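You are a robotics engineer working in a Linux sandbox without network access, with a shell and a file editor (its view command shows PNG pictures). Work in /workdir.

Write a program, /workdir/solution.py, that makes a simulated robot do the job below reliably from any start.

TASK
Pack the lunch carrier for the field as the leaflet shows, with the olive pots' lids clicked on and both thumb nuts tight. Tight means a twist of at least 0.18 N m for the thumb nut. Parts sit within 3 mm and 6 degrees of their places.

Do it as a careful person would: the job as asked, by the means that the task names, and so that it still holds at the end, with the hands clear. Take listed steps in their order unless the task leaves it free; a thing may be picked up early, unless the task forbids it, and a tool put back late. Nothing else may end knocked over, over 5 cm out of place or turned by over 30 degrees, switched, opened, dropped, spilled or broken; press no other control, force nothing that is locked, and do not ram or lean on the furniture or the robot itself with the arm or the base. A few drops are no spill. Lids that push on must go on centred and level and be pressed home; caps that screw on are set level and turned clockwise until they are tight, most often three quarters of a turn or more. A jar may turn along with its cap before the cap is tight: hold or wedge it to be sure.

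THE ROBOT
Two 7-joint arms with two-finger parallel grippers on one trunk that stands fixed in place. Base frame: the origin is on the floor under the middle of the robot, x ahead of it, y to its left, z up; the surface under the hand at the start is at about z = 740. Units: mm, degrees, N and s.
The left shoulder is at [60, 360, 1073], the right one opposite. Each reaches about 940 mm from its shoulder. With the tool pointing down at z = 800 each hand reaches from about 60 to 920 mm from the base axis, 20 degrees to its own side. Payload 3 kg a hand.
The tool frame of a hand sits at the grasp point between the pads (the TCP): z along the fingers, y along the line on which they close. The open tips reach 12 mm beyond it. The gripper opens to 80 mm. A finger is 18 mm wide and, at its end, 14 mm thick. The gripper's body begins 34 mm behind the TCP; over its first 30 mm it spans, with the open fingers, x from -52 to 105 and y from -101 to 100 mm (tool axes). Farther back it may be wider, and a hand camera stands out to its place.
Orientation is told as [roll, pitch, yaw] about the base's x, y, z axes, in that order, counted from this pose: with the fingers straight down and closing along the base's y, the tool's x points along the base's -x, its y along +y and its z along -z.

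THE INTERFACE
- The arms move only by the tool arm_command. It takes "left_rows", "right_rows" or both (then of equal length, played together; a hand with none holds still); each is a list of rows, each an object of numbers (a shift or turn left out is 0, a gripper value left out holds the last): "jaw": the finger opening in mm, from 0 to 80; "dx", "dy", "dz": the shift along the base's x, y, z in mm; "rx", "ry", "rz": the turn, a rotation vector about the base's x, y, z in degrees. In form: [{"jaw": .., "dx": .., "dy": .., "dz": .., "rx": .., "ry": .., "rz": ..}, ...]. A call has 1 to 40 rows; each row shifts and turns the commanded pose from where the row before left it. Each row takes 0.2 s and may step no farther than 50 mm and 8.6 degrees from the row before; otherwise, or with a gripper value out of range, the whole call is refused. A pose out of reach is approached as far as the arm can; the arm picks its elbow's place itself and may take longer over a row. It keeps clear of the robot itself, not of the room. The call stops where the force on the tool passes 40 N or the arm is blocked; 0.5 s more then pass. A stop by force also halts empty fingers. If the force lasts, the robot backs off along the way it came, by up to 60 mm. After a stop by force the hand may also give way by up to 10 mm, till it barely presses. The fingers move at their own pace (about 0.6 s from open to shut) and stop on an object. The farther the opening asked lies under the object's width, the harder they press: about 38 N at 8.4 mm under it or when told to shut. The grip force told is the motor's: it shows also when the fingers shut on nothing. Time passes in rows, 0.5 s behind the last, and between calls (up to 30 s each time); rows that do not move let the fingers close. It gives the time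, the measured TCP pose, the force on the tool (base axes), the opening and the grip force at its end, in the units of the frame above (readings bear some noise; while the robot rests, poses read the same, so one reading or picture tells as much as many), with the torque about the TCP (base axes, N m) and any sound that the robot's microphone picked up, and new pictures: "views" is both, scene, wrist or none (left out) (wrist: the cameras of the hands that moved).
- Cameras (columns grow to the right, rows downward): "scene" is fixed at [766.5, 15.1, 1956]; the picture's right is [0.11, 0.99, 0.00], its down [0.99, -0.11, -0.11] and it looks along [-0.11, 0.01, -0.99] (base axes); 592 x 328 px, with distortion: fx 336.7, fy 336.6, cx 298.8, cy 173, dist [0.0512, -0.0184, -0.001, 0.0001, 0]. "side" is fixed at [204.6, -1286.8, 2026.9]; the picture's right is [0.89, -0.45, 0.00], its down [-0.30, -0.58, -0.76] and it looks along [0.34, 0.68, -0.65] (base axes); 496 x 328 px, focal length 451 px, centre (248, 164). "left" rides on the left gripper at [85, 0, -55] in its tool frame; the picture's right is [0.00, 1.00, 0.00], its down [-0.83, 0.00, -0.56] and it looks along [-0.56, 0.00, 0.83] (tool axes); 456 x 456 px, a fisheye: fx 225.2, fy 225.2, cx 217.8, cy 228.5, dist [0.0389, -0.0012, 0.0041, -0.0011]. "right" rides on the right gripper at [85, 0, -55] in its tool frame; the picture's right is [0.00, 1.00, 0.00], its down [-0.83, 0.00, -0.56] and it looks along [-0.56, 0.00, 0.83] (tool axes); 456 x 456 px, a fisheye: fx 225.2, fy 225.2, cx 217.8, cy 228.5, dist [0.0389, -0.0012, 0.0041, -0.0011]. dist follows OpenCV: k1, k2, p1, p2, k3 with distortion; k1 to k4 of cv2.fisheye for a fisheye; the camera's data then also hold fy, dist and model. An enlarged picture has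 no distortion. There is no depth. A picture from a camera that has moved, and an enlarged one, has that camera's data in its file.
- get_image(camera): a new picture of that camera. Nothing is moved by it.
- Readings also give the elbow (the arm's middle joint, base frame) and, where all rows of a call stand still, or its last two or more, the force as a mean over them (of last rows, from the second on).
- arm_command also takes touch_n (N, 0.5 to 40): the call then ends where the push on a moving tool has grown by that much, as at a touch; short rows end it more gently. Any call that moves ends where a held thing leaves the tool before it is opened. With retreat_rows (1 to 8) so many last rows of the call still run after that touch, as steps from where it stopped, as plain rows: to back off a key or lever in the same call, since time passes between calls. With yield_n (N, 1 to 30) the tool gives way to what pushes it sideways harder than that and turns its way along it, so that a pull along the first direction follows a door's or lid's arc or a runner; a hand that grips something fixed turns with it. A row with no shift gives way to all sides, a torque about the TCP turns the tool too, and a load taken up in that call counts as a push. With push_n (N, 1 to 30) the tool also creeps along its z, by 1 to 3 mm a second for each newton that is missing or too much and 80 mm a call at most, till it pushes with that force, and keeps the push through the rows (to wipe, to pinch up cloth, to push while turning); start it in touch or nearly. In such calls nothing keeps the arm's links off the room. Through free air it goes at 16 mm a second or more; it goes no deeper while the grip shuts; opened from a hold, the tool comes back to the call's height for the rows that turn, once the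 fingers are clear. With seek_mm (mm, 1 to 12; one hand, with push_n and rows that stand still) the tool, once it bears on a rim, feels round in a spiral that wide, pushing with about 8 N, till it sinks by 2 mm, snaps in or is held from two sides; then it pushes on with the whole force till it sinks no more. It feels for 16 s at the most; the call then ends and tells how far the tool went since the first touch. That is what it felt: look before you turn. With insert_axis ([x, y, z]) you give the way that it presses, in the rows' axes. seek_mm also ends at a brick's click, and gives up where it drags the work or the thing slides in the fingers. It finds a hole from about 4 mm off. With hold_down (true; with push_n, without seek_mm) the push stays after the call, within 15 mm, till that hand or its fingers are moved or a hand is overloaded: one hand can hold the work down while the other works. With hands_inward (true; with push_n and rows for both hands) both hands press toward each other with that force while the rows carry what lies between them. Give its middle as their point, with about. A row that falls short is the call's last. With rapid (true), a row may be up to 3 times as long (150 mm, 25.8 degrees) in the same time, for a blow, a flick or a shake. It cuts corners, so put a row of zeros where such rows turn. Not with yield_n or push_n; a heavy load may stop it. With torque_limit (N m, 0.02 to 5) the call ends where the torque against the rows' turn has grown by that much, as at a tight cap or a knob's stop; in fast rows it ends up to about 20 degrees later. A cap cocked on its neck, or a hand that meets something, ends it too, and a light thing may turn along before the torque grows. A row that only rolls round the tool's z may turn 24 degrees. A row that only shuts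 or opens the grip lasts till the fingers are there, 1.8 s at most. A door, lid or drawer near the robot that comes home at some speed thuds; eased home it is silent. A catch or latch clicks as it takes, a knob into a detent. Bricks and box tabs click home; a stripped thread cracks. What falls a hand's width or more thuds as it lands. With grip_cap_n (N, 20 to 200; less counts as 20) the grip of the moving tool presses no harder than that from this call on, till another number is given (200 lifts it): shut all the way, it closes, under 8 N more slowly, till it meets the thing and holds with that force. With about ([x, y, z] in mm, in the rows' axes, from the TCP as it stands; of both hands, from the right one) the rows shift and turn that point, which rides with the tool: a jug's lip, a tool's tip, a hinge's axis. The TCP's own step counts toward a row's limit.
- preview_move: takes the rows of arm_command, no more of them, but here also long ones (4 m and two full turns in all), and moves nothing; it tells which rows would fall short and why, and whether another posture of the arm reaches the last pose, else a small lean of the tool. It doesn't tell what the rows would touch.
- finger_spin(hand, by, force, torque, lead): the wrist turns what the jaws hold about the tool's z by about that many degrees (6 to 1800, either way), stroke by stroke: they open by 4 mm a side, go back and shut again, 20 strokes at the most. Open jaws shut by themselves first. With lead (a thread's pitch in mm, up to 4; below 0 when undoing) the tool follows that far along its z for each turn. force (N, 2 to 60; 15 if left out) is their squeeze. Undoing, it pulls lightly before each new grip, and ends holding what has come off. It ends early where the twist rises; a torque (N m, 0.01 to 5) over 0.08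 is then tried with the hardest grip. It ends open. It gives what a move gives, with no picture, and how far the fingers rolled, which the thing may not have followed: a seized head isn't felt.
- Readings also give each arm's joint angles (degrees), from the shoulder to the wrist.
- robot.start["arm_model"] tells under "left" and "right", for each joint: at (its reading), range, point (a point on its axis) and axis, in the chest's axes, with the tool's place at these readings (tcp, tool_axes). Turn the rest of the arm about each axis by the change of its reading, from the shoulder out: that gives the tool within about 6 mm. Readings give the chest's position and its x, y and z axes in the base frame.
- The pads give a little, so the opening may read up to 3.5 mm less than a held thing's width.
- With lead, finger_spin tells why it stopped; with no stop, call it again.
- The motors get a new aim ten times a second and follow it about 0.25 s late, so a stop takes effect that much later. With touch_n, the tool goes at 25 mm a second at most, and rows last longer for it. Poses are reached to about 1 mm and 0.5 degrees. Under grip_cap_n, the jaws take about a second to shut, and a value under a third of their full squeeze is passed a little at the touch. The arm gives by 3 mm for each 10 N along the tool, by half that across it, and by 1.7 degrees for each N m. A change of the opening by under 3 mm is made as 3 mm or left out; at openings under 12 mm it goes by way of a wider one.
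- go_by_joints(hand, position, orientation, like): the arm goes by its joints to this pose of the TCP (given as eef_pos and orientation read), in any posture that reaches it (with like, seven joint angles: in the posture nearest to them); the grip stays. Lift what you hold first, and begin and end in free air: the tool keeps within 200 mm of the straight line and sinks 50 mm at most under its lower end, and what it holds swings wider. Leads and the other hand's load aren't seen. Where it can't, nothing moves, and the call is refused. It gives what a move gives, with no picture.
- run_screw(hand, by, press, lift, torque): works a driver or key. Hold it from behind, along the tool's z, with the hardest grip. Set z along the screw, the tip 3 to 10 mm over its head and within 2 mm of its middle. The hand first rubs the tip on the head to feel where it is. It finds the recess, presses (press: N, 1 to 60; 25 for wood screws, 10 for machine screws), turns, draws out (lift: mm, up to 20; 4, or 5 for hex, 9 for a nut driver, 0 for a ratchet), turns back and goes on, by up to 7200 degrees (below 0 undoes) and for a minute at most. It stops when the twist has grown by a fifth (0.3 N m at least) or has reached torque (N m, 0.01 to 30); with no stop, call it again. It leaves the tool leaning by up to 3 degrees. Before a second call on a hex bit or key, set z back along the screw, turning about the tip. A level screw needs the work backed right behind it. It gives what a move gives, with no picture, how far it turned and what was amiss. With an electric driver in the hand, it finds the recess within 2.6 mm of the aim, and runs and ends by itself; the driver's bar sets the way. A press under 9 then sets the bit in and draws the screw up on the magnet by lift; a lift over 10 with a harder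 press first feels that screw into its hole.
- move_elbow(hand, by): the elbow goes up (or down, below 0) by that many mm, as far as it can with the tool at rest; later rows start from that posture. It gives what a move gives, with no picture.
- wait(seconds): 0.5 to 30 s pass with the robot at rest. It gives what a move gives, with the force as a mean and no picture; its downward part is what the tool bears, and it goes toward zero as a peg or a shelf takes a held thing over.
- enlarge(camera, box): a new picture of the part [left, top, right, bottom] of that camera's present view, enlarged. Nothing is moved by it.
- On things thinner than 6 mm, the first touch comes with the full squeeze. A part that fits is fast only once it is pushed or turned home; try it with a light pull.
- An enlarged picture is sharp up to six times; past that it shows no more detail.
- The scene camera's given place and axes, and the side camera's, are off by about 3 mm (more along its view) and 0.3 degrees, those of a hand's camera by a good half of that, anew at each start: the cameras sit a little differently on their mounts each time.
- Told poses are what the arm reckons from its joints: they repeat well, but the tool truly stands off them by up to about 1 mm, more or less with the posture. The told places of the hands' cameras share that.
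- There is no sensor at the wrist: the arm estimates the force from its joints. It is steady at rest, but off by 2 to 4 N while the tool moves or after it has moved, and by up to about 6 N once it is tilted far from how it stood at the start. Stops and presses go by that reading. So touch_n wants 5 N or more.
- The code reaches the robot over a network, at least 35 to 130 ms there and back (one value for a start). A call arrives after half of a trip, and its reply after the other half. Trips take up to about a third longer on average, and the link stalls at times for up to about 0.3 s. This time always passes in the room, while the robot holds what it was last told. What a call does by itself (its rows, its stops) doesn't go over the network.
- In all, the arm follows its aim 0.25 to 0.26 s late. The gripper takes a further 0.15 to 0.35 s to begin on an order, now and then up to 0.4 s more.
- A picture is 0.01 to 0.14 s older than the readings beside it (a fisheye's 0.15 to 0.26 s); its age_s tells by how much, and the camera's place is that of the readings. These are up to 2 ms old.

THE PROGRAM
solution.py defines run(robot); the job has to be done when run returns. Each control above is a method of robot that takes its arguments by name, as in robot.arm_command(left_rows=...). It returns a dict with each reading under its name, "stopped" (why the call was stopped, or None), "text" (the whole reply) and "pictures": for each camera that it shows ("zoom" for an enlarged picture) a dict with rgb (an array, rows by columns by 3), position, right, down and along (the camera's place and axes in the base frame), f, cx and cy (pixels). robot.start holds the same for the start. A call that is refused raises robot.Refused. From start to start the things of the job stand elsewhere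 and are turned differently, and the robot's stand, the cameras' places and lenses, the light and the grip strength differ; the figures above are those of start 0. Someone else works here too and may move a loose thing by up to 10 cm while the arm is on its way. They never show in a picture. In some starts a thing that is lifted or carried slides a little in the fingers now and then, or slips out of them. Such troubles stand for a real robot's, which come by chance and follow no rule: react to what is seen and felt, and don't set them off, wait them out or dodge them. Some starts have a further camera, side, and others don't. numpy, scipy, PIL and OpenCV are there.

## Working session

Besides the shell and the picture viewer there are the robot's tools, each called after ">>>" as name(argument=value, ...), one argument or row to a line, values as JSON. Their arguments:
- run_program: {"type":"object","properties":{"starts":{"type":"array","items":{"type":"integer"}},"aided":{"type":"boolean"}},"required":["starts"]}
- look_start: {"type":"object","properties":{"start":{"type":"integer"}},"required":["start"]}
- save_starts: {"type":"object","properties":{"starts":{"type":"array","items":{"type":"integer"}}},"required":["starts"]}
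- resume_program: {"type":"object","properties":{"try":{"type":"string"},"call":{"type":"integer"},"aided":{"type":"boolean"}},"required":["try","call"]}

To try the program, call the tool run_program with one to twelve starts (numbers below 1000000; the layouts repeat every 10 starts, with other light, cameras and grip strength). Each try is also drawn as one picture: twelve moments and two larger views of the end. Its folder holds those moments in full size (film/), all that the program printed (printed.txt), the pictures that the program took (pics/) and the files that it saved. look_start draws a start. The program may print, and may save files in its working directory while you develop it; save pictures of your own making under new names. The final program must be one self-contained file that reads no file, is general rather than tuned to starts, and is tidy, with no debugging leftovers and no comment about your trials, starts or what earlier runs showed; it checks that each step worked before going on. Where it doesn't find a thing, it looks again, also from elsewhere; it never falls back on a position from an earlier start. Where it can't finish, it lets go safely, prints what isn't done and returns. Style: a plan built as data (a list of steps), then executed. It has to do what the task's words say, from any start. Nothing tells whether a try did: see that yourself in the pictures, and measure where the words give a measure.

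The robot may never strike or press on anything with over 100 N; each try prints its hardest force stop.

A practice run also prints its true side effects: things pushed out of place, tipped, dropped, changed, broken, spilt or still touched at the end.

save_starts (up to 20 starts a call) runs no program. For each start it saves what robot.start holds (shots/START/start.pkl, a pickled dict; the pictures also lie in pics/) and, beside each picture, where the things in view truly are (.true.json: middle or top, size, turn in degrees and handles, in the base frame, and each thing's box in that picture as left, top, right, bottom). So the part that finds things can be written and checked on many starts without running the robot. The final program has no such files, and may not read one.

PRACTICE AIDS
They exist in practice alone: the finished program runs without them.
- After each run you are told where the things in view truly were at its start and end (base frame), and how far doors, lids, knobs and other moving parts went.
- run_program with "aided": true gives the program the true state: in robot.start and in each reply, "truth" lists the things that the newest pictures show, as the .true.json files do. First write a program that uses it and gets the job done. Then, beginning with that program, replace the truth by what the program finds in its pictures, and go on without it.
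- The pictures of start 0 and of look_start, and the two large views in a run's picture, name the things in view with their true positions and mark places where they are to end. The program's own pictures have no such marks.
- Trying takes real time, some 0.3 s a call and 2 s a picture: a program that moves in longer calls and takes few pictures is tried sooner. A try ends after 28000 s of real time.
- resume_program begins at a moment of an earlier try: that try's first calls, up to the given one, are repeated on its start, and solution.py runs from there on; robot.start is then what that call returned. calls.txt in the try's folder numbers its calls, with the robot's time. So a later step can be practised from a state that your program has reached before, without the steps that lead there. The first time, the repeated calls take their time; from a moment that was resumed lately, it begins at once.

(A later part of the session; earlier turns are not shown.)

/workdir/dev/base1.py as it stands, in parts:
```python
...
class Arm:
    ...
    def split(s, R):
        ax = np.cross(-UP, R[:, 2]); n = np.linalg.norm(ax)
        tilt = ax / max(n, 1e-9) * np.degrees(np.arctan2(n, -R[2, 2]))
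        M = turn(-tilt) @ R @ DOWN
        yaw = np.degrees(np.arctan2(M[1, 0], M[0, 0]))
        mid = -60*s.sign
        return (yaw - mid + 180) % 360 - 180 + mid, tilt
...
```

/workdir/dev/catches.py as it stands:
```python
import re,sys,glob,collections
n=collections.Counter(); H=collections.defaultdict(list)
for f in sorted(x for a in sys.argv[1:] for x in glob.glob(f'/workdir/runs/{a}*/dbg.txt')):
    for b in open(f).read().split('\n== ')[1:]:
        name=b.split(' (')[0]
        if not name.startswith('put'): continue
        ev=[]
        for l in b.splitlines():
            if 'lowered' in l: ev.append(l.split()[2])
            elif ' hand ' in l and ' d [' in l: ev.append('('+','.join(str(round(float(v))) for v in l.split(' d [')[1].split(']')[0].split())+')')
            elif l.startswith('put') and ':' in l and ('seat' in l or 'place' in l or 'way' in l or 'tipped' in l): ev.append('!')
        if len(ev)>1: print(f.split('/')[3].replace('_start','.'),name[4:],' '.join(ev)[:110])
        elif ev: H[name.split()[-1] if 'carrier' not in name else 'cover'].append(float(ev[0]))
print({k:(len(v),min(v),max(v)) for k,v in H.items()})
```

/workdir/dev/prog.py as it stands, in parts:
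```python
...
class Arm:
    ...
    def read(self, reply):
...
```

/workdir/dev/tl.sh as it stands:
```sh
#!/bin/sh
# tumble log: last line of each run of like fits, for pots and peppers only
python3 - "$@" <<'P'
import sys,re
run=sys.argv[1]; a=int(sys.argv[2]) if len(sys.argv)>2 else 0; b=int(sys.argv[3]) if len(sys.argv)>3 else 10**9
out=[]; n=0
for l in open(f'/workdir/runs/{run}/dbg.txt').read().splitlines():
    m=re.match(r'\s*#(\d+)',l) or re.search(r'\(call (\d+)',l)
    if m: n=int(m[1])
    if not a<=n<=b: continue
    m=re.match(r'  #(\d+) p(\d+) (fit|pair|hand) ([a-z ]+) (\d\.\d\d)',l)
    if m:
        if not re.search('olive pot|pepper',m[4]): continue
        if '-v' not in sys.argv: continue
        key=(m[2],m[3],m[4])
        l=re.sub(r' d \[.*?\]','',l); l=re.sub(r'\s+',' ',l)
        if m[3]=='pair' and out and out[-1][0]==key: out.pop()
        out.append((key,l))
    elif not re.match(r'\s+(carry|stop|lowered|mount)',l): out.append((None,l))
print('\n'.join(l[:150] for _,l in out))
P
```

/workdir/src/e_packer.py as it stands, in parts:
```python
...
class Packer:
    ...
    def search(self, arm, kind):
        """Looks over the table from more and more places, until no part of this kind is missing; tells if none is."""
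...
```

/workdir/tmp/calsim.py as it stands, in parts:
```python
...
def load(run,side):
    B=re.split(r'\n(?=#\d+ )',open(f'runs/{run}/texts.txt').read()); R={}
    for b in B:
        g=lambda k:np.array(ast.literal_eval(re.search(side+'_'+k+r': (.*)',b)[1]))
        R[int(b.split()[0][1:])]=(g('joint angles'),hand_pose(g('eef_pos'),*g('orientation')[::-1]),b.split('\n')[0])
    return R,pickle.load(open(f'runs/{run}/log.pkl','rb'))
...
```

>>> run_program(
  starts=[51,52,56,57,58,59],
  aided=true,
)

```text
start 51: the program ran to its end; ended at 1184 s after 527 calls; force stops 0; side effects: none; picture: runs/052_start51/film.png
truly, at the start (base frame, mm): carrier frame middle [792.0, 19.0, 835.0], turned -90.0 degrees; red lunch tin middle [891.0, 228.0, 767.0], turned -90.0 degrees; stuffed pepper middle [709.0, 301.0, 759.0], turned -55.0 degrees; stuffed pepper middle [635.0, 285.0, 759.0], turned -104.0 degrees; stuffed pepper middle [582.0, 211.0, 759.0], turned -40.0 degrees; stuffed pepper middle [634.0, 97.0, 759.0], turned -32.0 degrees; blue lunch tin middle [819.0, -190.0, 767.0], turned -90.0 degrees; olive pot middle [635.0, -177.0, 754.0], turned -87.0 degrees; olive pot middle [704.0, -181.0, 754.0], turned -94.0 degrees; cream lunch tin middle [806.0, 446.0, 767.0], turned 20.0 degrees; sesame bread ring middle [646.0, -71.0, 752.0], turned -86.0 degrees; carrier lid middle [854.0, -396.0, 751.0], turned -79.0 degrees; carrier handle middle [700.0, 140.0, 761.0], turned -90.0 degrees; olive pot lid middle [611.0, -271.0, 745.0], turned -55.0 degrees; olive pot lid middle [703.0, -259.0, 745.0], turned -94.0 degrees; thumb nut middle [607.0, -344.0, 746.0], turned -110.0 degrees
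truly, at the end (base frame, mm): carrier frame middle [762.0, 3.0, 835.0], turned -88.0 degrees; red lunch tin middle [762.0, 2.0, 772.0], turned -89.0 degrees; stuffed pepper middle [736.0, -25.0, 771.0], turned -78.0 degrees; stuffed pepper middle [735.0, 27.0, 771.0], turned -122.0 degrees; stuffed pepper middle [787.0, 29.0, 771.0], turned -48.0 degrees; stuffed pepper middle [788.0, -24.0, 771.0], turned -34.0 degrees; blue lunch tin middle [762.0, 2.0, 822.0], turned -89.0 degrees; olive pot middle [762.0, 33.0, 816.0], turned -76.0 degrees; olive pot middle [763.0, -29.0, 816.0], turned -161.0 degrees; cream lunch tin middle [806.0, 446.0, 767.0], turned 20.0 degrees; sesame bread ring middle [646.0, -71.0, 752.0], turned -86.0 degrees; carrier lid middle [854.0, -396.0, 751.0], turned -79.0 degrees; carrier handle middle [702.0, 140.0, 761.0], turned -91.0 degrees; olive pot lid middle [611.0, -271.0, 745.0], turned -55.0 degrees; olive pot lid middle [703.0, -259.0, 745.0], turned -94.0 degrees; thumb nut middle [607.0, -344.0, 746.0], turned -110.0 degrees
put left pot: INJ
put right pot: INJ
Traceback (most recent call last):
SystemError: stopped as asked
calls 527 real 1072 clock None

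start 52: the program ran to its end; ended at 1924 s after 849 calls; force stops 0; side effects: none; picture: runs/052_start52/film.png
truly, at the start (base frame, mm): carrier frame middle [810.0, 20.0, 835.0], turned -90.0 degrees; red lunch tin middle [852.0, 233.0, 767.0], turned -81.0 degrees; stuffed pepper middle [609.0, 353.0, 759.0], turned -105.0 degrees; stuffed pepper middle [620.0, 273.0, 759.0], turned -85.0 degrees; stuffed pepper middle [611.0, 205.0, 759.0], turned -53.0 degrees; stuffed pepper middle [591.0, 97.0, 759.0], turned -62.0 degrees; blue lunch tin middle [821.0, -187.0, 767.0], turned -95.0 degrees; olive pot middle [598.0, -140.0, 754.0], turned -92.0 degrees; olive pot middle [667.0, -187.0, 754.0], turned -102.0 degrees; cream lunch tin middle [800.0, 452.0, 767.0], turned 24.0 degrees; sesame bread ring middle [618.0, -17.0, 752.0], turned -77.0 degrees; carrier lid middle [832.0, -388.0, 751.0], turned -102.0 degrees; carrier handle middle [710.0, 165.0, 761.0], turned -95.0 degrees; olive pot lid middle [585.0, -273.0, 745.0], turned -94.0 degrees; olive pot lid middle [667.0, -280.0, 745.0], turned -76.0 degrees; thumb nut middle [614.0, -369.0, 746.0], turned -107.0 degrees
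truly, at the end (base frame, mm): carrier frame middle [759.0, 5.0, 835.0], turned -90.0 degrees; red lunch tin middle [759.0, 4.0, 772.0], turned -90.0 degrees; stuffed pepper middle [733.0, 30.0, 771.0], turned -135.0 degrees; stuffed pepper middle [784.0, 30.0, 771.0], turned -105.0 degrees; stuffed pepper middle [785.0, -22.0, 771.0], turned -54.0 degrees; stuffed pepper middle [733.0, -22.0, 771.0], turned -63.0 degrees; blue lunch tin middle [760.0, 5.0, 822.0], turned -91.0 degrees; olive pot middle [761.0, 37.0, 816.0], turned -86.0 degrees; olive pot middle [759.0, -27.0, 816.0], turned 91.0 degrees; cream lunch tin middle [800.0, 452.0, 767.0], turned 24.0 degrees; sesame bread ring middle [618.0, -17.0, 752.0], turned -77.0 degrees; carrier lid middle [832.0, -388.0, 751.0], turned -102.0 degrees; carrier handle middle [710.0, 165.0, 761.0], turned -95.0 degrees; olive pot lid middle [585.0, -273.0, 745.0], turned -94.0 degrees; olive pot lid middle [667.0, -280.0, 745.0], turned -76.0 degrees; thumb nut middle [614.0, -369.0, 746.0], turned -107.0 degrees
ight pepper: the pepper has left the fingers
put left pot: INJ
put right pot: INJ
put right pot: the olive pot doesn't go into its seat
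Traceback (most recent call last):
SystemError: stopped as asked
calls 849 real 1924 clock None

start 56: the program ran to its end; ended at 1793 s after 864 calls; force stops 0; side effects: none; picture: runs/052_start56/film.png
truly, at the start (base frame, mm): carrier frame middle [810.0, 20.0, 835.0], turned -90.0 degrees; red lunch tin middle [823.0, 232.0, 767.0], turned -88.0 degrees; stuffed pepper middle [689.0, 281.0, 759.0], turned -82.0 degrees; stuffed pepper middle [598.0, 270.0, 759.0], turned -71.0 degrees; stuffed pepper middle [592.0, 199.0, 759.0], turned -43.0 degrees; stuffed pepper middle [601.0, 98.0, 759.0], turned -9.0 degrees; blue lunch tin middle [851.0, -192.0, 767.0], turned -89.0 degrees; olive pot middle [604.0, -209.0, 754.0], turned -86.0 degrees; olive pot middle [700.0, -206.0, 754.0], turned -87.0 degrees; cream lunch tin middle [859.0, 417.0, 767.0], turned 3.0 degrees; sesame bread ring middle [634.0, -65.0, 752.0], turned -72.0 degrees; carrier lid middle [824.0, -415.0, 751.0], turned -99.0 degrees; carrier handle middle [699.0, 127.0, 761.0], turned -78.0 degrees; olive pot lid middle [615.0, -280.0, 745.0], turned -90.0 degrees; olive pot lid middle [704.0, -290.0, 745.0], turned -83.0 degrees; thumb nut middle [696.0, -414.0, 746.0], turned -97.0 degrees
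truly, at the end (base frame, mm): carrier frame middle [763.0, 2.0, 835.0], turned -86.0 degrees; red lunch tin middle [762.0, 1.0, 772.0], turned -86.0 degrees; stuffed pepper middle [787.0, 29.0, 771.0], turned -88.0 degrees; stuffed pepper middle [790.0, -23.0, 771.0], turned -44.0 degrees; stuffed pepper middle [738.0, -27.0, 771.0], turned 135.0 degrees; blue lunch tin middle [763.0, 1.0, 822.0], turned -87.0 degrees; olive pot middle [604.0, -209.0, 754.0], turned -86.0 degrees; olive pot middle [624.0, -420.0, 754.0], turned 166.0 degrees; cream lunch tin middle [859.0, 417.0, 767.0], turned 3.0 degrees; sesame bread ring middle [634.0, -65.0, 752.0], turned -72.0 degrees; carrier lid middle [824.0, -415.0, 751.0], turned -99.0 degrees; carrier handle middle [695.0, 150.0, 761.0], turned -100.0 degrees; olive pot lid middle [615.0, -280.0, 745.0], turned -90.0 degrees; olive pot lid middle [704.0, -290.0, 745.0], turned -83.0 degrees; thumb nut middle [696.0, -414.0, 746.0], turned -97.0 degrees; thumb nut middle [636.0, -344.0, 746.0], turned -85.0 degrees
.]
put left pot: the right arm doesn't reach [ 670. -480. 1060.]
gave up on: put left pot
Not done: put left pot; put right pot; put left pot's lid; press left pot's lid; put right pot's lid; press ri
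calls 864 real 1657 clock 1792.9

start 57: the program ran to its end; ended at 3967 s after 1507 calls; force stops 0; side effects: none; picture: runs/052_start57/film.png
truly, at the start (base frame, mm): carrier frame middle [810.0, 20.0, 835.0], turned -90.0 degrees; red lunch tin middle [826.0, 219.0, 767.0], turned -89.0 degrees; stuffed pepper middle [625.0, 384.0, 759.0], turned -108.0 degrees; stuffed pepper middle [616.0, 295.0, 759.0], turned -65.0 degrees; stuffed pepper middle [632.0, 211.0, 759.0], turned -38.0 degrees; stuffed pepper middle [588.0, 98.0, 759.0], turned -7.0 degrees; blue lunch tin middle [830.0, -180.0, 767.0], turned -90.0 degrees; olive pot middle [626.0, -202.0, 754.0], turned -94.0 degrees; olive pot middle [700.0, -191.0, 754.0], turned -84.0 degrees; cream lunch tin middle [836.0, 402.0, 767.0], turned -6.0 degrees; sesame bread ring middle [617.0, -82.0, 752.0], turned -108.0 degrees; carrier lid middle [819.0, -391.0, 751.0], turned -98.0 degrees; carrier handle middle [700.0, 151.0, 761.0], turned -89.0 degrees; olive pot lid middle [620.0, -291.0, 745.0], turned -92.0 degrees; olive pot lid middle [700.0, -280.0, 745.0], turned -90.0 degrees; thumb nut middle [654.0, -414.0, 746.0], turned -87.0 degrees
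truly, at the end (base frame, mm): carrier frame middle [764.0, 3.0, 835.0], turned -86.0 degrees; red lunch tin middle [764.0, 2.0, 772.0], turned -87.0 degrees; stuffed pepper middle [738.0, 27.0, 771.0], turned -134.0 degrees; stuffed pepper middle [790.0, 31.0, 771.0], turned 29.0 degrees; stuffed pepper middle [791.0, -21.0, 771.0], turned -54.0 degrees; stuffed pepper middle [740.0, -25.0, 771.0], turned 73.0 degrees; blue lunch tin middle [765.0, 3.0, 822.0], turned -87.0 degrees; olive pot middle [762.0, 35.0, 816.0], turned -81.0 degrees; olive pot middle [951.0, -206.0, 764.0], turned 171.0 degrees; cream lunch tin middle [836.0, 402.0, 767.0], turned -6.0 degrees; sesame bread ring middle [617.0, -82.0, 752.0], turned -108.0 degrees; carrier lid middle [819.0, -391.0, 751.0], turned -98.0 degrees; carrier handle middle [700.0, 151.0, 761.0], turned -89.0 degrees; olive pot lid middle [620.0, -291.0, 745.0], turned -92.0 degrees; olive pot lid middle [700.0, -280.0, 745.0], turned -90.0 degrees; thumb nut middle [654.0, -414.0, 746.0], turned -87.0 degrees
e pot is to be found
put right pot: no olive pot is to be found
gave up on: put right pot
Not done: put right pot; put left pot's lid; press left pot's lid; put right pot's lid; press right pot's lid;
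calls 1507 real 4175 clock 3966.7

start 58: the program ran to its end; ended at 1427 s after 640 calls; force stops 0; side effects: none; picture: runs/052_start58/film.png
truly, at the start (base frame, mm): carrier frame middle [810.0, 20.0, 835.0], turned -90.0 degrees; red lunch tin middle [850.0, 239.0, 767.0], turned -105.0 degrees; stuffed pepper middle [581.0, 349.0, 759.0], turned -68.0 degrees; stuffed pepper middle [685.0, 327.0, 759.0], turned -92.0 degrees; stuffed pepper middle [642.0, 201.0, 759.0], turned -18.0 degrees; stuffed pepper middle [656.0, 118.0, 759.0], turned -3.0 degrees; blue lunch tin middle [815.0, -180.0, 767.0], turned -90.0 degrees; olive pot middle [620.0, -189.0, 754.0], turned -116.0 degrees; olive pot middle [693.0, -177.0, 754.0], turned -92.0 degrees; cream lunch tin middle [854.0, 439.0, 767.0], turned -1.0 degrees; sesame bread ring middle [630.0, -59.0, 752.0], turned -105.0 degrees; carrier lid middle [812.0, -395.0, 751.0], turned -92.0 degrees; carrier handle middle [707.0, 122.0, 761.0], turned -91.0 degrees; olive pot lid middle [584.0, -268.0, 745.0], turned -89.0 degrees; olive pot lid middle [675.0, -272.0, 745.0], turned -81.0 degrees; thumb nut middle [604.0, -370.0, 746.0], turned -114.0 degrees
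truly, at the end (base frame, mm): carrier frame middle [761.0, -1.0, 835.0], turned -89.0 degrees; red lunch tin middle [760.0, -1.0, 772.0], turned -89.0 degrees; stuffed pepper middle [735.0, 25.0, 771.0], turned -95.0 degrees; stuffed pepper middle [735.0, -28.0, 771.0], turned -122.0 degrees; stuffed pepper middle [786.0, 26.0, 771.0], turned -27.0 degrees; stuffed pepper middle [787.0, -27.0, 771.0], turned -7.0 degrees; blue lunch tin middle [761.0, -1.0, 822.0], turned -89.0 degrees; olive pot middle [760.0, 31.0, 816.0], turned -106.0 degrees; olive pot middle [761.0, -31.0, 816.0], turned 176.0 degrees; cream lunch tin middle [854.0, 439.0, 767.0], turned -1.0 degrees; sesame bread ring middle [630.0, -57.0, 752.0], turned -106.0 degrees; carrier lid middle [812.0, -395.0, 751.0], turned -92.0 degrees; carrier handle middle [695.0, 70.0, 761.0], turned -98.0 degrees; olive pot lid middle [584.0, -268.0, 745.0], turned -89.0 degrees; olive pot lid middle [675.0, -272.0, 745.0], turned -81.0 degrees; thumb nut middle [604.0, -370.0, 746.0], turned -114.0 degrees
slide red tin: the fingers haven't got the handle
put near left pepper: INJ
put left pot: INJ
put right pot: INJ
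Traceback (most recent call last):
SystemError: stopped as asked
calls 640 real 1451 clock None

start 59: the program ran to its end; ended at 2093 s after 870 calls; force stops 0; side effects: none; picture: runs/052_start59/film.png
truly, at the start (base frame, mm): carrier frame middle [824.0, 20.0, 835.0], turned -91.0 degrees; red lunch tin middle [830.0, 220.0, 767.0], turned -90.0 degrees; stuffed pepper middle [616.0, 360.0, 759.0], turned -78.0 degrees; stuffed pepper middle [586.0, 289.0, 759.0], turned -58.0 degrees; stuffed pepper middle [587.0, 206.0, 759.0], turned -29.0 degrees; stuffed pepper middle [592.0, 106.0, 759.0], turned -55.0 degrees; blue lunch tin middle [823.0, -191.0, 767.0], turned -92.0 degrees; olive pot middle [594.0, -184.0, 754.0], turned -66.0 degrees; olive pot middle [687.0, -193.0, 754.0], turned -96.0 degrees; cream lunch tin middle [847.0, 437.0, 767.0], turned 34.0 degrees; sesame bread ring middle [661.0, -37.0, 752.0], turned -75.0 degrees; carrier lid middle [842.0, -400.0, 751.0], turned -83.0 degrees; carrier handle middle [694.0, 163.0, 761.0], turned -77.0 degrees; olive pot lid middle [600.0, -293.0, 745.0], turned -57.0 degrees; olive pot lid middle [692.0, -267.0, 745.0], turned -93.0 degrees; thumb nut middle [645.0, -375.0, 746.0], turned -105.0 degrees
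truly, at the end (base frame, mm): carrier frame middle [764.0, 2.0, 835.0], turned -88.0 degrees; red lunch tin middle [764.0, 2.0, 772.0], turned -89.0 degrees; stuffed pepper middle [739.0, -24.0, 771.0], turned -106.0 degrees; stuffed pepper middle [738.0, 27.0, 771.0], turned 157.0 degrees; stuffed pepper middle [790.0, -23.0, 771.0], turned -43.0 degrees; stuffed pepper middle [790.0, 29.0, 771.0], turned -34.0 degrees; blue lunch tin middle [765.0, 3.0, 822.0], turned -88.0 degrees; olive pot middle [765.0, 34.0, 816.0], turned -54.0 degrees; olive pot middle [766.0, -29.0, 816.0], turned 58.0 degrees; cream lunch tin middle [847.0, 437.0, 767.0], turned 34.0 degrees; sesame bread ring middle [624.0, -86.0, 752.0], turned -80.0 degrees; carrier lid middle [842.0, -400.0, 751.0], turned -83.0 degrees; carrier handle middle [694.0, 163.0, 761.0], turned -77.0 degrees; olive pot lid middle [600.0, -293.0, 745.0], turned -57.0 degrees; olive pot lid middle [692.0, -267.0, 745.0], turned -93.0 degrees; thumb nut middle [645.0, -375.0, 746.0], turned -105.0 degrees
put far right pepper: INJ
put far left pepper: INJ
put near left pepper: INJ
put left pot: INJ
put right pot: INJ
Traceback (most recent call last):
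SystemError: stopped as asked
calls 870 real 2116 clock None
```

```bash
cd /workdir; dev/tl.sh 052_start56 | awk '/== put left pot /{p=1} p' | cut -c1-170 | head -50; grep -n "stop:" runs/052_start56/dbg.txt | tail -12 | cut -c1-200; echo; dev/tl.sh 052_start58 | awk '/== slide red/{p=1} /== put far right/{p=0} p' | cut -c1-170
```

```text
== put left pot (call 734)
  #746 MATCH p178 olive pot 0.78 [ 678.4 -217.1  740. ] yaw 0 tilt 0 cpu 6 | err [0.4 0.9 0. ] yaw -78.0 tilt 0
  grip olive pot [([104.0, -10.0, -0.0], 2.0), ([110.0, -10.0, 0.0], 11.8)]
    heard: thud
  INJECT olive pot 14 18 [676.  27. 926.] [([594.0, 19.0, 754.0], 180)]
put left pot: INJ
  #766 new [('patch olive pot', 595, 19)] gone []
  #771 new [('olive pot', 594, 18)] gone [('patch olive pot', 595, 19)]
  #775 new [] gone [('olive pot', 594, 18)]
  #777 new [('patch olive pot', 588, 18)] gone []
  #785 MATCH p191 upturned olive pot 0.41 [593.8  19.  740. ] yaw 0 tilt 0 cpu 6 | err [-0.2 -0.   0. ] yaw 96.0 tilt 180
  grip upturned olive pot [([-30.0, -26.0, 0.0], 10.6)]
  grip upturned olive pot [([40.0, 52.0, -0.0], 12.9)]
  grip upturned olive pot [([40.0, -26.0, 0.0], 35.5)]
put left pot: the olive pot has left the fingers
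  #801 new [('patch olive pot', 596, 18)] gone []
  #817 MATCH p200 upturned olive pot 0.50 [593.7  17.7 740. ] yaw 0 tilt 0 cpu 6 | err [-0.3 -0.3  0. ] yaw 96.0 tilt 180
  #822 new [('patch olive pot', 589, 18)] gone [('upturned olive pot', 594, 18)]
  #830 MATCH p206 upturned olive pot 0.46 [593.4  18.7 740. ] yaw 0 tilt 0 cpu 6 | err [-0.6  0.7  0. ] yaw 96.0 tilt 180
  grip upturned olive pot [([-30.0, -26.0, 0.0], 9.9)]
  grip upturned olive pot [([40.0, 52.0, -0.0], 13.2)]
  grip upturned olive pot [([40.0, -26.0, 0.0], 35.1)]
    right hand out of reach, approached as far as the arm can: row 2 (row 2: joint 5, 6 at its end (1 is at the shoulder); short by 4.0 mm and 5.0 deg
put left pot: the right arm doesn't reach [ 623. -419.  779.]
  grip upturned olive pot [([40.0, -26.0, 0.0], 35.5)]
  grip upturned olive pot [([40.0, -26.0, 0.0], 35.1)]
    right hand out of reach, approached as far as the arm can: row 3 (row 3: joint 5, 6 at its end (1 is at the shoulder); short by 26.0 mm and 1.0 de
letting go: the right arm doesn't reach [ 610. -430.  958.]
    right hand out of reach, approached as far as the arm can: row 2 (row 2: joint 5, 6 at its end (1 is at the shoulder); short by 11.0 mm and 1.0 de
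    right hand out of reach, approached as far as the arm can: row 1 (row 1: joint 5, 6 at its end (1 is at the shoulder); short by 12.0 mm and 1.0 de
letting go: the right arm doesn't reach [ 609. -429.  958.]
    right hand out of reach, approached as far as the arm can: row 1 (row 1: joint 5, 6 at its end (1 is at the shoulder); short by 20.0 mm and 1.0 de
letting go: the right arm doesn't reach [ 607. -428.  958.]
    right hand out of reach, approached as far as the arm can: row 1 (row 1: joint 5, 6 at its end (1 is at the shoulder); short by 13.0 mm and 1.0 de
put left pot: the right arm doesn't reach [ 606. -428.  958.]
    right hand out of reach, approached as far as the arm can: row 1 (row 1: joint 5, 6 at its end (1 is at the shoulder); short by 11.0 mm and 1.0 de
letting go: the right arm doesn't reach [ 605. -427.  958.]
    right hand out of reach, approached as far as the arm can: row 1 (row 1: joint 5, 6 at its end (1 is at the shoulder); short by 21.0 mm and 1.0 de
letting go: the right arm doesn't reach [ 604. -425.  958.]
    right hand out of reach, approached as far as the arm can: row 1 (row 1: joint 5, 6 at its end (1 is at the shoulder); short by 12.0 mm and 1.0 de
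letting go: the right arm doesn't reach [ 603. -425.  958.]
    right hand out of reach, approached as far as the arm can: row 1 (row 1: joint 5, 6 at its end (1 is at the shoulder); short by 19.0 mm and 6.0 de
put left pot: the right arm doesn't reach [ 670. -480. 1060.]
    right hand out of reach, approached as far as the arm can: row 1 (row 1: joint 5, 6 at its end (1 is at the shoulder); short by 15.0 mm and 5.0 de
put left pot: the right arm doesn't reach [ 670. -480. 1060.]
    right hand out of reach, approached as far as the arm can: row 1 (row 1: joint 5, 6 at its end (1 is at the shoulder); short by 15.0 mm and 5.0 de
put left pot: the right arm doesn't reach [ 670. -480. 1060.]
    right hand out of reach, approached as far as the arm can: row 1 (row 1: joint 5, 6 at its end (1 is at the shoulder); short by 15.0 mm and 5.0 de
put left pot: the right arm doesn't reach [ 670. -480. 1060.]
gave up on: put left pot
730:    stop: stopped in row 9 (right hand touch [[706.0, -26.5, 909.5]] [[-0.2, 1.0, 1.0]]
732:    stop: stopped in row 7 (right hand touch [[707.4, -28.2, 910.8]] [[-0.8, 0.0, -0.6]]
734:    stop: stopped in row 8 (right hand touch [[707.2, -25.3, 909.6]] [[-1.2, 0.5, -1.3]]
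736:    stop: stopped in row 9 (right hand touch [[705.1, -27.2, 909.6]] [[-1.4, -0.1, 0.1]]
738:    stop: stopped in row 8 (right hand touch [[708.2, -26.6, 910.3]] [[-1.6, 1.2, 0.2]]
740:    stop: stopped in row 15 (right han touch [[706.0, -24.3, 899.8]] [[0.0, 0.3, 1.2]]
742:    stop: stopped in row 9 (right hand touch [[705.7, -28.5, 897.6]] [[-0.6, 0.0, -0.7]]
744:    stop: stopped in row 9 (right hand touch [[708.4, -25.4, 898.2]] [[-0.2, 1.6, 0.2]]
765:    stop: stopped in row 14 (right han touch [[706.8, -27.0, 925.6]] [[-1.4, 0.4, -0.8]]
767:    stop: stopped in row 11 (right han touch [[706.4, -26.6, 843.0]] [[-0.6, 0.4, 1.7]]
845:    stop: stopped in row 5 (right hand ): the held thing left the tool; the commanded pose is now t [[593.1, 18.5, 794.5]] [[-0.6, -0.4, 0.5]]
915:    stop: stopped in row 12 (right han touch [[620.5, -421.5, 757.0]] [[-1.1, 0.9, 0.7]]

== slide red tin (call 86)
  grip handle [([-91.0, 0.0, 5.0], 5.1)]
slide red tin: the fingers haven't got the handle
  #105 new [('handle', 705, 71)] gone [('handle', 706, 124)]
  grip red tin [([-113.0, -0.0, 0.0], 15.7)]
```

```bash
cd /workdir && python3 dev/catches.py 052 | cut -c1-170; grep "right_joint" runs/052_start56/texts.txt | tail -32 | cut -c20- | uniq | head -24; python3 - <<'E'
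import pickle,glob
s=pickle.load(open(glob.glob('/workdir/shots/*/start.pkl')[0],'rb'))
print(s['arm_model']['right']['range'])
import re,numpy as np
J=[]
for f in glob.glob('/workdir/runs/043*/texts.txt'):
    J+=[eval(m) for m in re.findall(r'_joint angles: (\[.*\])',open(f).read())]
J=np.array(J); print(len(J)); print(np.percentile(J,[0,1,50,99,100],axis=0).round())
E
```

```text
052.51 right pot -0.3 -0.1 -0.6
052.52 red tin 132.1 0.2
052.52 far right pepper 1.6 -1.6
052.52 left pot -1.0 -0.9
052.52 right pot -2.4 0.6 0.0 7.9 7.8 7.5 7.3 7.6 7.7 7.4 12.5 12.6 12.6 12.3 ! 3.9 0.2
052.56 red tin 119.9 120.0 120.9 117.0 119.4 118.7 118.7 118.7 118.0 119.9 119.9 ! 12.0 -0.4
052.56 far right pepper 0.9 -0.1
052.56 far left pepper 0.4 0.9
052.56 near left pepper 0.2 -0.2
052.56 blue tin 67.1 66.2 67.8 66.9 68.1 67.1 67.2 67.3 57.0 54.5 55.4 ! -11.6 82.4 -0.1
052.57 far right pepper 2.1 0.3
052.57 far left pepper -0.0 0.6 0.8
052.57 near right pepper 0.8 0.7 0.4
052.58 near left pepper 0.5 0.2 -0.1
052.58 left pot 0.2 0.3
052.58 right pot 0.2 0.1
052.59 far right pepper 1.0 -1.2
052.59 far left pepper 0.6 0.5
052.59 near left pepper 1.3 0.6 0.6
052.59 left pot 0.8 5.1 5.6 5.5 0.2
052.59 right pot 0.9 0.1
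{'tin': (9, -0.8, 0.3), 'pepper': (13, -0.8, 0.5), 'pot': (3, -0.1, 0.4)}
les: [58.3, 43.1, -21.5, 107.5, -24.3, 25.9, 94.6]
les: [58.2, 47.1, -21.4, 105.8, -24.0, 23.9, 95.8]
les: [58.1, 47.1, -21.4, 105.8, -24.1, 23.8, 95.8]
les: [58.2, 47.1, -21.4, 105.8, -24.0, 23.9, 95.8]
les: [58.7, 47.3, -21.9, 105.9, -24.4, 23.5, 96.5]
les: [59.2, 41.6, -22.3, 108.2, -24.4, 26.5, 94.6]
les: [-15.4, 46.9, -6.5, 101.4, -121.0, -31.7, 69.6]
les: [-17.4, 48.5, 5.5, 90.0, -163.5, -32.9, 112.8]
les: [-17.2, 47.9, 5.4, 90.1, -163.3, -33.3, 112.8]
les: [-29.3, 48.2, 12.8, 97.4, -147.9, -25.6, 90.2]
les: [-28.5, 48.1, 12.0, 96.9, -148.0, -26.6, 90.8]
les: [-27.3, 49.2, 9.7, 96.9, -143.3, -26.3, 86.3]
les: [-27.6, 50.3, 9.9, 96.7, -142.8, -25.7, 85.3]
les: [-27.4, 50.0, 9.7, 96.7, -142.8, -25.9, 85.4]
les: [-28.3, 45.5, 9.2, 100.1, -142.4, -27.5, 84.9]
les: [-24.9, 39.4, 5.6, 101.4, -142.3, -32.0, 87.9]
les: [-36.4, 35.9, 23.0, 100.4, -163.7, -32.7, 108.2]
les: [-36.4, 34.5, 23.0, 101.0, -163.0, -32.6, 108.3]
les: [-36.8, 33.0, 23.2, 101.9, -162.3, -32.8, 107.9]
les: [-37.2, 31.8, 23.5, 102.6, -161.8, -32.9, 107.5]
les: [-38.9, 30.6, 25.7, 103.2, -163.3, -32.9, 109.6]
les: [-39.1, 29.3, 25.9, 103.8, -162.7, -33.0, 109.3]
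les: [-39.4, 28.0, 26.0, 104.5, -162.0, -33.0, 109.3]
les: [-39.6, 26.7, 26.2, 105.0, -161.3, -33.3, 109.0]
[[-164.0, 164.0], [-99.0, 99.0], [-164.0, 164.0], [6.0, 174.0], [-164.0, 164.0], [-33.0, 179.0], [-209.0, 119.0]]
16012
[[-132.  -80.  -40.   36.  -52.    4. -204.]
 [ -33.    7.  -18.   45.  -35.   24. -183.]
 [  -3.   14.    4.  103.   -1.   64.  -12.]
 [  34.   70.   42.  126.   12.   81.  106.]
 [  52.   78.  134.  143.  100.   95.  119.]]
```

```bash
cd /workdir && cat > tmp/j6.py <<'E'
import re,glob,sys,numpy as np
def rows(f):
    for x in re.split(r'\n(?=#\d+ )',open(f).read()):
        for h in ('left','right'):
            g=lambda k:(re.search(h+'_'+k+r': (.*)',x) or [0,None])[1]
            if g('joint angles') and (h+'_rows' in x.split('\n')[0]):
                yield int(x.split()[0][1:]),h,eval(g('eef_pos')),eval(g('orientation')),eval(g('joint angles'))
if __name__=='__main__':
    R=list(rows('/workdir/runs/052_start56/texts.txt'))
    i=[k for k,r in enumerate(R) if r[4][5]<0][0]
    for r in R[i-2:i+4]: print(r)
    low=[]
    for f in glob.glob('/workdir/runs/0[345]*/texts.txt'):
        R=[r for r in rows(f) if r[4][5]<12 or abs(r[4][4])>75]
        if R: low.append((f.split('/')[3],min(R,key=lambda r:r[4][5]-abs(r[4][4])/5)))
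    for l in sorted(low): print(l)
E
python3 tmp/j6.py | cut -c1-170
```

```text
(428, 'left', [654.9, 246.4, 958.1], [-0.5, -23.0, -40.4], [-6.7, 12.3, 17.3, 127.7, 22.4, 22.4, -50.3])
(429, 'left', [655.2, 246.6, 793.6], [0.4, -22.4, -40.8], [-7.5, 35.1, 19.4, 125.0, 22.8, 2.6, -56.6])
(430, 'left', [655.0, 246.4, 762.6], [-0.1, -22.7, -40.6], [-8.7, 40.2, 20.5, 123.2, 22.2, -0.2, -57.8])
(431, 'left', [655.0, 246.4, 762.7], [-0.1, -22.6, -40.6], [-8.7, 40.1, 20.5, 123.2, 22.2, -0.2, -57.8])
(432, 'left', [654.9, 245.5, 763.5], [-0.1, -22.6, -40.6], [-8.6, 40.0, 20.5, 123.2, 22.3, -0.1, -57.7])
(433, 'left', [655.0, 246.0, 762.6], [0.4, -22.4, -40.8], [-7.8, 40.0, 19.7, 123.2, 22.2, -0.3, -57.4])
('030_start28', (153, 'left', [569.5, 139.6, 772.4], [0.2, -15.2, -40.1], [13.7, 32.0, 9.0, 132.8, 3.7, 1.0, -23.0]))
('030_start33', (138, 'left', [605.7, 138.6, 772.8], [-0.2, -15.0, -34.9], [13.3, 34.9, 7.7, 126.2, -1.9, 4.7, -14.0]))
('030_start37', (116, 'left', [583.4, 102.3, 772.7], [0.0, -14.7, -39.9], [17.4, 34.4, 7.7, 127.1, -2.1, 4.6, -14.7]))
('030_start41', (208, 'left', [629.7, 101.2, 772.6], [0.0, -15.1, -39.9], [14.5, 38.7, 8.9, 118.3, -4.2, 9.1, -15.2]))
('030_start42', (185, 'left', [606.0, 208.8, 772.1], [0.0, -15.0, -44.8], [4.4, 33.1, 11.5, 129.3, 16.3, 5.5, -47.5]))
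('030_start43', (237, 'left', [597.9, 361.1, 775.0], [0.3, -14.9, -45.0], [-16.3, 30.4, 16.2, 133.4, 21.6, 7.4, -69.1]))
('030_start44', (221, 'left', [601.9, 146.9, 772.1], [0.0, -15.1, -39.8], [9.8, 34.6, 10.2, 127.3, -2.1, 4.5, -20.1]))
('030_start45', (159, 'left', [625.1, 141.2, 772.5], [0.4, -15.2, -35.1], [15.8, 36.4, 5.3, 122.7, 4.4, 6.3, -19.7]))
('030_start46', (170, 'left', [596.3, 100.8, 772.0], [0.2, -15.4, -39.9], [15.1, 35.9, 8.9, 124.8, -7.4, 5.0, -11.0]))
('030_start48', (137, 'left', [650.8, 122.2, 772.2], [0.1, -15.0, -40.0], [14.1, 39.7, 7.5, 115.6, 2.2, 10.8, -22.8]))
('031_start28', (136, 'left', [650.8, 120.8, 772.7], [0.3, -14.9, -35.1], [18.3, 39.5, 3.8, 115.8, 4.9, 10.3, -18.8]))
('031_start33', (683, 'left', [669.8, 96.6, 777.8], [22.1, 0.0, -95.9], [17.4, 42.2, 2.5, 109.8, -45.6, 9.2, -33.0]))
('031_start37', (115, 'left', [583.1, 101.9, 772.0], [0.0, -15.2, -39.6], [17.5, 34.5, 7.7, 127.3, -1.3, 3.8, -15.0]))
('031_start41', (147, 'left', [600.3, 57.9, 772.6], [0.0, -15.5, -44.9], [19.4, 38.0, 8.8, 120.0, -2.8, 7.7, -16.5]))
('031_start42', (343, 'right', [582.6, -279.2, 754.5], [-0.1, -15.4, 55.0], [-5.4, 32.9, 15.5, 132.8, 32.6, 5.6, -80.2]))
('031_start43', (146, 'left', [607.0, 138.4, 772.5], [0.0, -15.0, -40.0], [10.7, 35.2, 10.0, 125.7, -2.3, 5.5, -19.6]))
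('031_start44', (141, 'left', [601.8, 146.8, 771.7], [0.0, -15.4, -40.2], [10.6, 34.6, 9.9, 127.4, 1.9, 4.1, -24.0]))
('031_start45', (160, 'left', [625.3, 140.0, 772.3], [0.2, -15.1, -40.0], [14.0, 36.6, 7.2, 122.3, 6.9, 7.2, -27.4]))
('031_start46', (135, 'left', [596.1, 100.6, 773.1], [0.0, -15.4, -39.7], [16.3, 35.6, 8.2, 124.9, -3.2, 5.0, -14.1]))
('031_start47', (139, 'left', [582.5, 101.7, 772.2], [-0.1, -15.1, -39.7], [13.2, 34.9, 10.3, 127.1, -13.0, 4.3, -5.9]))
('031_start49', (136, 'left', [587.3, 109.8, 772.4], [-0.1, -14.9, -39.9], [14.7, 34.6, 9.0, 127.1, -4.9, 4.5, -13.6]))
('032_start51', (733, 'right', [588.8, 35.8, 755.6], [0.1, -20.1, 59.7], [17.2, 46.7, 17.2, 111.0, -15.2, 6.7, -17.6]))
('032_start52', (115, 'left', [587.4, 99.8, 772.3], [-0.1, -15.1, -39.9], [19.1, 34.8, 6.7, 126.3, 3.3, 4.6, -18.9]))
('032_start53', (135, 'left', [606.1, 138.7, 772.7], [0.0, -15.4, -40.3], [11.4, 35.1, 9.6, 126.1, 0.5, 4.8, -22.2]))
('032_start54', (138, 'left', [600.9, 147.0, 772.3], [0.0, -14.9, -40.1], [10.0, 34.5, 10.1, 127.4, -1.2, 4.6, -21.2]))
('032_start55', (156, 'left', [624.9, 140.7, 773.3], [0.0, -15.3, -34.9], [10.7, 36.7, 8.9, 122.7, -6.4, 6.3, -11.4]))
('032_start56', (139, 'left', [596.8, 101.8, 772.2], [-0.2, -15.0, -39.9], [16.3, 35.7, 8.3, 124.7, -2.0, 5.6, -15.6]))
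('032_start57', (126, 'left', [584.5, 102.3, 772.5], [0.5, -15.2, -40.1], [17.8, 34.5, 7.2, 127.2, -2.4, 3.7, -14.4]))
('032_start58', (140, 'left', [650.1, 121.1, 772.8], [0.1, -15.1, -35.0], [17.7, 39.4, 4.4, 116.1, 4.6, 10.0, -18.7]))
('032_start59', (140, 'left', [587.9, 109.6, 772.5], [0.2, -14.9, -45.1], [13.7, 34.7, 10.3, 126.8, -1.6, 5.1, -22.0]))
('032_start61', (155, 'left', [629.6, 100.6, 773.0], [0.2, -15.1, -40.0], [13.8, 38.7, 9.3, 118.3, -6.2, 9.1, -13.6]))
('034_start24', (168, 'left', [600.7, 147.7, 771.8], [0.0, -15.0, -40.1], [8.5, 34.7, 11.0, 127.5, -4.9, 4.5, -18.5]))
('034_start51', (120, 'left', [629.4, 101.5, 773.5], [-0.1, -15.0, -40.0], [16.1, 38.4, 7.7, 118.4, 0.3, 9.3, -18.7]))
('034_start52', (117, 'left', [586.9, 100.0, 772.4], [0.0, -15.4, -45.4], [17.0, 34.9, 9.0, 126.3, 6.3, 4.8, -27.9]))
('034_start54', (143, 'left', [601.2, 147.1, 772.0], [0.2, -15.3, -40.0], [10.3, 34.6, 9.8, 127.6, -1.0, 4.0, -21.2]))
('034_start56', (139, 'left', [596.3, 102.5, 773.0], [-0.2, -15.2, -40.0], [13.5, 35.8, 10.1, 124.8, -8.1, 5.5, -11.0]))
('034_start61', (120, 'left', [629.2, 101.0, 772.7], [0.1, -15.1, -40.0], [16.5, 38.5, 7.4, 118.4, -0.1, 9.0, -18.2]))
('034_start62', (115, 'left', [587.3, 99.6, 771.9], [0.1, -15.1, -39.8], [18.1, 34.9, 7.3, 126.3, -0.8, 4.4, -15.4]))
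('034_start63', (141, 'left', [606.3, 138.9, 772.3], [0.1, -15.0, -39.9], [13.9, 35.0, 7.9, 125.8, 5.6, 5.3, -25.6]))
('034_start64', (135, 'left', [600.9, 146.3, 772.0], [-0.1, -15.1, -39.7], [11.9, 34.4, 9.1, 127.4, 4.2, 4.5, -25.1]))
('034_start65', (155, 'left', [624.4, 139.9, 772.8], [0.5, -15.2, -35.1], [16.7, 36.3, 4.8, 122.8, 5.6, 6.2, -20.4]))
('034_start66', (138, 'left', [596.1, 102.2, 773.4], [0.4, -15.3, -45.0], [13.3, 35.8, 10.7, 124.8, -5.0, 5.7, -18.8]))
('034_start67', (150, 'left', [583.6, 102.3, 772.3], [0.3, -15.0, -40.0], [15.0, 34.7, 9.0, 127.1, -9.7, 4.3, -8.7]))
('037_start24', (142, 'left', [601.5, 146.8, 772.2], [0.0, -15.0, -40.0], [11.3, 34.4, 9.4, 127.4, 2.1, 4.5, -23.7]))
('037_start51', (123, 'left', [629.5, 100.2, 772.2], [0.3, 14.9, 145.2], [5.9, 40.2, 15.3, 117.0, -27.3, 10.8, -172.1]))
('037_start52', (118, 'left', [587.3, 100.5, 773.2], [0.1, 15.4, 139.6], [12.0, 35.3, 11.2, 126.3, -14.1, 4.6, -186.1]))
('037_start54', (139, 'left', [600.9, 147.1, 772.1], [-0.2, -15.2, -40.3], [9.3, 34.6, 10.8, 127.5, -1.0, 4.3, -21.9]))
('037_start69', (159, 'left', [587.7, 109.3, 773.0], [0.0, -15.2, -40.1], [14.2, 34.7, 9.3, 127.1, -6.2, 4.2, -12.7]))
('037_start71', (113, 'left', [629.8, 100.3, 772.5], [0.0, -15.1, -39.9], [19.5, 38.4, 5.2, 118.1, 6.9, 9.2, -23.5]))
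('037_start72', (113, 'left', [586.2, 99.6, 772.4], [0.0, -14.9, -39.9], [17.8, 34.8, 7.5, 126.5, -0.9, 4.6, -15.5]))
('037_start73', (140, 'left', [605.5, 140.2, 773.4], [0.1, -15.4, -40.2], [11.4, 34.9, 9.5, 126.3, 1.0, 4.8, -22.5]))
('037_start74', (167, 'left', [601.5, 146.2, 772.2], [-0.1, -14.8, -40.0], [9.2, 34.7, 10.7, 127.1, -3.3, 5.1, -19.5]))
('037_start75', (165, 'left', [624.9, 140.0, 772.4], [-0.1, -14.8, -35.0], [16.8, 36.4, 4.8, 122.3, 7.9, 7.1, -22.4]))
('043_start77', (119, 'left', [584.2, 101.2, 772.2], [0.0, -15.4, -40.1], [16.9, 34.7, 8.1, 127.2, -1.8, 3.7, -15.3]))
('043_start85', (171, 'left', [624.8, 140.9, 771.9], [-0.1, -15.1, -35.0], [17.3, 36.4, 4.4, 122.5, 9.9, 6.8, -24.1]))
('043_start88', (145, 'left', [651.4, 120.2, 774.3], [0.1, -15.3, -39.9], [12.0, 39.8, 9.2, 115.7, -2.3, 10.5, -19.3]))
('043_start89', (148, 'left', [587.9, 109.1, 772.6], [0.3, -15.1, -40.1], [15.2, 34.7, 8.5, 127.1, -5.7, 4.1, -12.8]))
('043_start91', (144, 'left', [629.3, 100.2, 772.8], [0.0, -15.4, -35.1], [16.1, 38.5, 7.3, 118.6, -6.0, 8.2, -8.1]))
('043_start92', (152, 'left', [585.9, 98.5, 772.2], [0.0, -14.7, -39.9], [12.3, 35.4, 11.0, 125.8, -16.3, 5.6, -3.3]))
('043_start93', (137, 'left', [605.9, 138.3, 772.3], [0.1, -15.1, -35.3], [14.7, 35.0, 6.7, 126.1, 0.8, 4.4, -16.3]))
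('043_start94', (146, 'left', [601.7, 147.3, 771.9], [-0.4, -15.1, -39.9], [10.0, 34.6, 10.4, 127.2, 1.5, 4.7, -23.5]))
('043_start95', (164, 'left', [624.1, 139.9, 773.2], [0.0, 15.1, 144.6], [9.3, 36.8, 10.0, 122.6, -9.6, 6.8, -189.4]))
('043_start96', (137, 'left', [596.1, 101.4, 772.6], [0.0, -14.9, -40.0], [14.7, 35.7, 9.2, 124.6, -7.2, 5.9, -11.4]))
('043_start97', (116, 'left', [583.5, 102.2, 773.1], [-0.4, 15.3, 139.8], [11.4, 35.1, 11.1, 126.8, -19.7, 4.3, -181.0]))
('047_start85', (785, 'right', [743.6, -251.8, 795.7], [0.3, 35.2, -179.4], [-23.6, 50.4, 30.9, 101.4, -104.2, 17.9, -91.7]))
('048_start40', (78, 'left', [614.3, 202.3, 761.9], [0.1, -25.1, -40.2], [-9.3, 39.7, 25.4, 130.6, 17.1, -9.6, -49.9]))
('048_start41', (70, 'left', [579.7, 211.7, 761.8], [0.0, -25.2, -59.8], [-21.0, 39.0, 36.1, 133.9, 31.0, -2.9, -85.4]))
('048_start42', (84, 'left', [619.8, 272.9, 762.1], [0.1, -25.0, -49.7], [-21.7, 39.4, 31.4, 128.9, 35.1, -1.3, -84.3]))
('048_start43', (74, 'left', [805.1, 206.0, 863.8], [0.0, 41.7, 176.5], [14.7, 45.6, -10.8, 95.2, -60.0, -3.8, -112.2]))
('048_start44', (94, 'left', [606.4, 290.5, 761.7], [0.2, -24.8, -35.3], [-23.1, 39.3, 32.7, 133.2, 34.8, -10.7, -71.1]))
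('048_start45', (44, 'right', [630.9, -200.4, 761.6], [-0.1, -25.1, 50.0], [-5.4, 39.9, 24.5, 122.7, 48.2, -0.1, -87.1]))
('048_start46', (59, 'left', [594.1, 198.5, 761.6], [-0.1, -25.2, -60.0], [-14.5, 38.8, 32.2, 129.5, 39.9, -0.1, -91.1]))
('048_start47', (62, 'left', [631.0, 209.1, 761.5], [0.0, -25.1, -49.9], [-11.8, 40.8, 28.0, 125.4, 31.1, -2.2, -74.1]))
('048_start48', (43, 'right', [619.3, -187.6, 761.9], [-0.3, -25.0, 60.1], [-4.9, 38.8, 24.2, 123.4, 47.0, 4.4, -94.4]))
('048_start49', (85, 'left', [584.6, 291.8, 791.7], [0.0, -24.9, -25.1], [-22.4, 32.9, 34.3, 139.2, 39.0, -14.4, -61.4]))
('049_start85', (648, 'right', [756.5, -263.8, 795.4], [-0.1, 33.4, -179.8], [-22.4, 50.9, 28.4, 99.3, -95.2, 15.9, -100.0]))
('050_start51', (667, 'left', [657.7, 365.7, 764.8], [-0.1, 45.4, -135.3], [35.3, 44.3, -34.9, 116.4, -93.8, 14.2, -30.2]))
('050_start52', (559, 'right', [577.9, -272.1, 792.5], [-0.2, -22.6, 55.2], [-26.8, 31.0, 35.0, 138.4, 25.3, 1.5, -78.4]))
('050_start53', (1030, 'left', [633.9, 319.8, 765.3], [-0.4, -23.0, 0.2], [8.9, 37.0, -11.7, 128.4, -41.4, -10.5, 43.3]))
('050_start54', (205, 'left', [618.4, 224.9, 772.2], [0.2, -14.9, -30.0], [-4.4, 34.9, 13.5, 128.0, -23.2, 4.6, -1.4]))
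('050_start56', (125, 'left', [596.9, 102.2, 772.5], [0.0, -15.0, -39.8], [16.8, 35.6, 7.8, 124.8, -1.8, 5.5, -15.5]))
('050_start57', (118, 'left', [582.7, 102.8, 772.1], [0.2, -15.1, -39.8], [17.8, 34.4, 7.3, 127.5, -1.5, 3.7, -14.9]))
('050_start59', (292, 'left', [581.4, 291.8, 772.6], [0.0, -15.0, -30.2], [-19.0, 32.1, 18.0, 135.6, -37.8, 1.5, 2.8]))
('051_start50', (660, 'right', [644.3, -210.7, 768.4], [0.3, 33.3, -179.6], [38.9, 43.7, -24.3, 128.9, -8.0, -21.0, -146.7]))
('051_start51', (122, 'left', [629.7, 100.7, 772.0], [-0.2, -14.9, -40.0], [16.4, 38.6, 7.5, 118.1, 0.9, 9.4, -19.2]))
('051_start52', (220, 'left', [680.6, 345.6, 761.7], [-0.2, 33.0, -135.5], [33.9, 45.9, -33.9, 117.0, -47.6, 5.2, -75.9]))
('051_start53', (466, 'left', [642.9, 140.9, 860.1], [0.0, -47.0, -39.9], [-14.5, 38.1, 28.4, 131.7, -21.2, -27.2, -15.2]))
('051_start54', (135, 'left', [600.8, 147.2, 772.4], [-0.2, -15.1, -40.0], [9.5, 34.5, 10.6, 127.5, -0.9, 4.5, -21.6]))
('051_start55', (249, 'left', [632.8, 117.1, 817.7], [0.1, -38.4, -36.0], [2.3, 38.0, 17.3, 129.5, -9.5, -22.3, -13.3]))
('051_start56', (246, 'left', [654.3, 359.1, 763.9], [-0.2, -22.6, 0.1], [-0.2, 37.6, 0.5, 128.0, 1.5, -8.3, -1.3]))
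('051_start57', (228, 'left', [627.1, 214.7, 772.4], [-0.1, -15.2, -29.7], [0.5, 35.2, 11.1, 126.6, -11.5, 4.5, -9.5]))
('052_start51', (279, 'right', [653.4, 27.3, 925.1], [0.4, -63.4, 81.2], [-29.7, 62.0, 67.9, 111.1, 30.0, 10.2, -103.8]))
('052_start52', (724, 'right', [752.9, -276.8, 769.0], [0.0, 33.4, 179.9], [15.1, 49.0, -7.7, 109.5, 3.7, -11.1, -171.9]))
('052_start56', (842, 'right', [620.0, -419.9, 785.8], [-0.1, -16.3, 39.9], [-17.2, 47.9, 5.4, 90.1, -163.3, -33.3, 112.8]))
('052_start57', (493, 'left', [675.9, 330.6, 768.9], [-0.3, 33.6, 179.6], [31.3, 51.0, -39.1, 119.7, -49.5, -29.2, -114.3]))
('052_start58', (604, 'right', [601.5, -442.5, 844.5], [0.1, 33.2, -179.6], [-76.6, 43.8, 57.1, 130.4, -116.1, 17.6, -105.1]))
('052_start59', (415, 'left', [738.3, 26.1, 936.8], [-0.1, -45.5, -48.8], [-14.0, 46.5, 41.0, 104.2, -29.1, 0.1, -12.5]))
```

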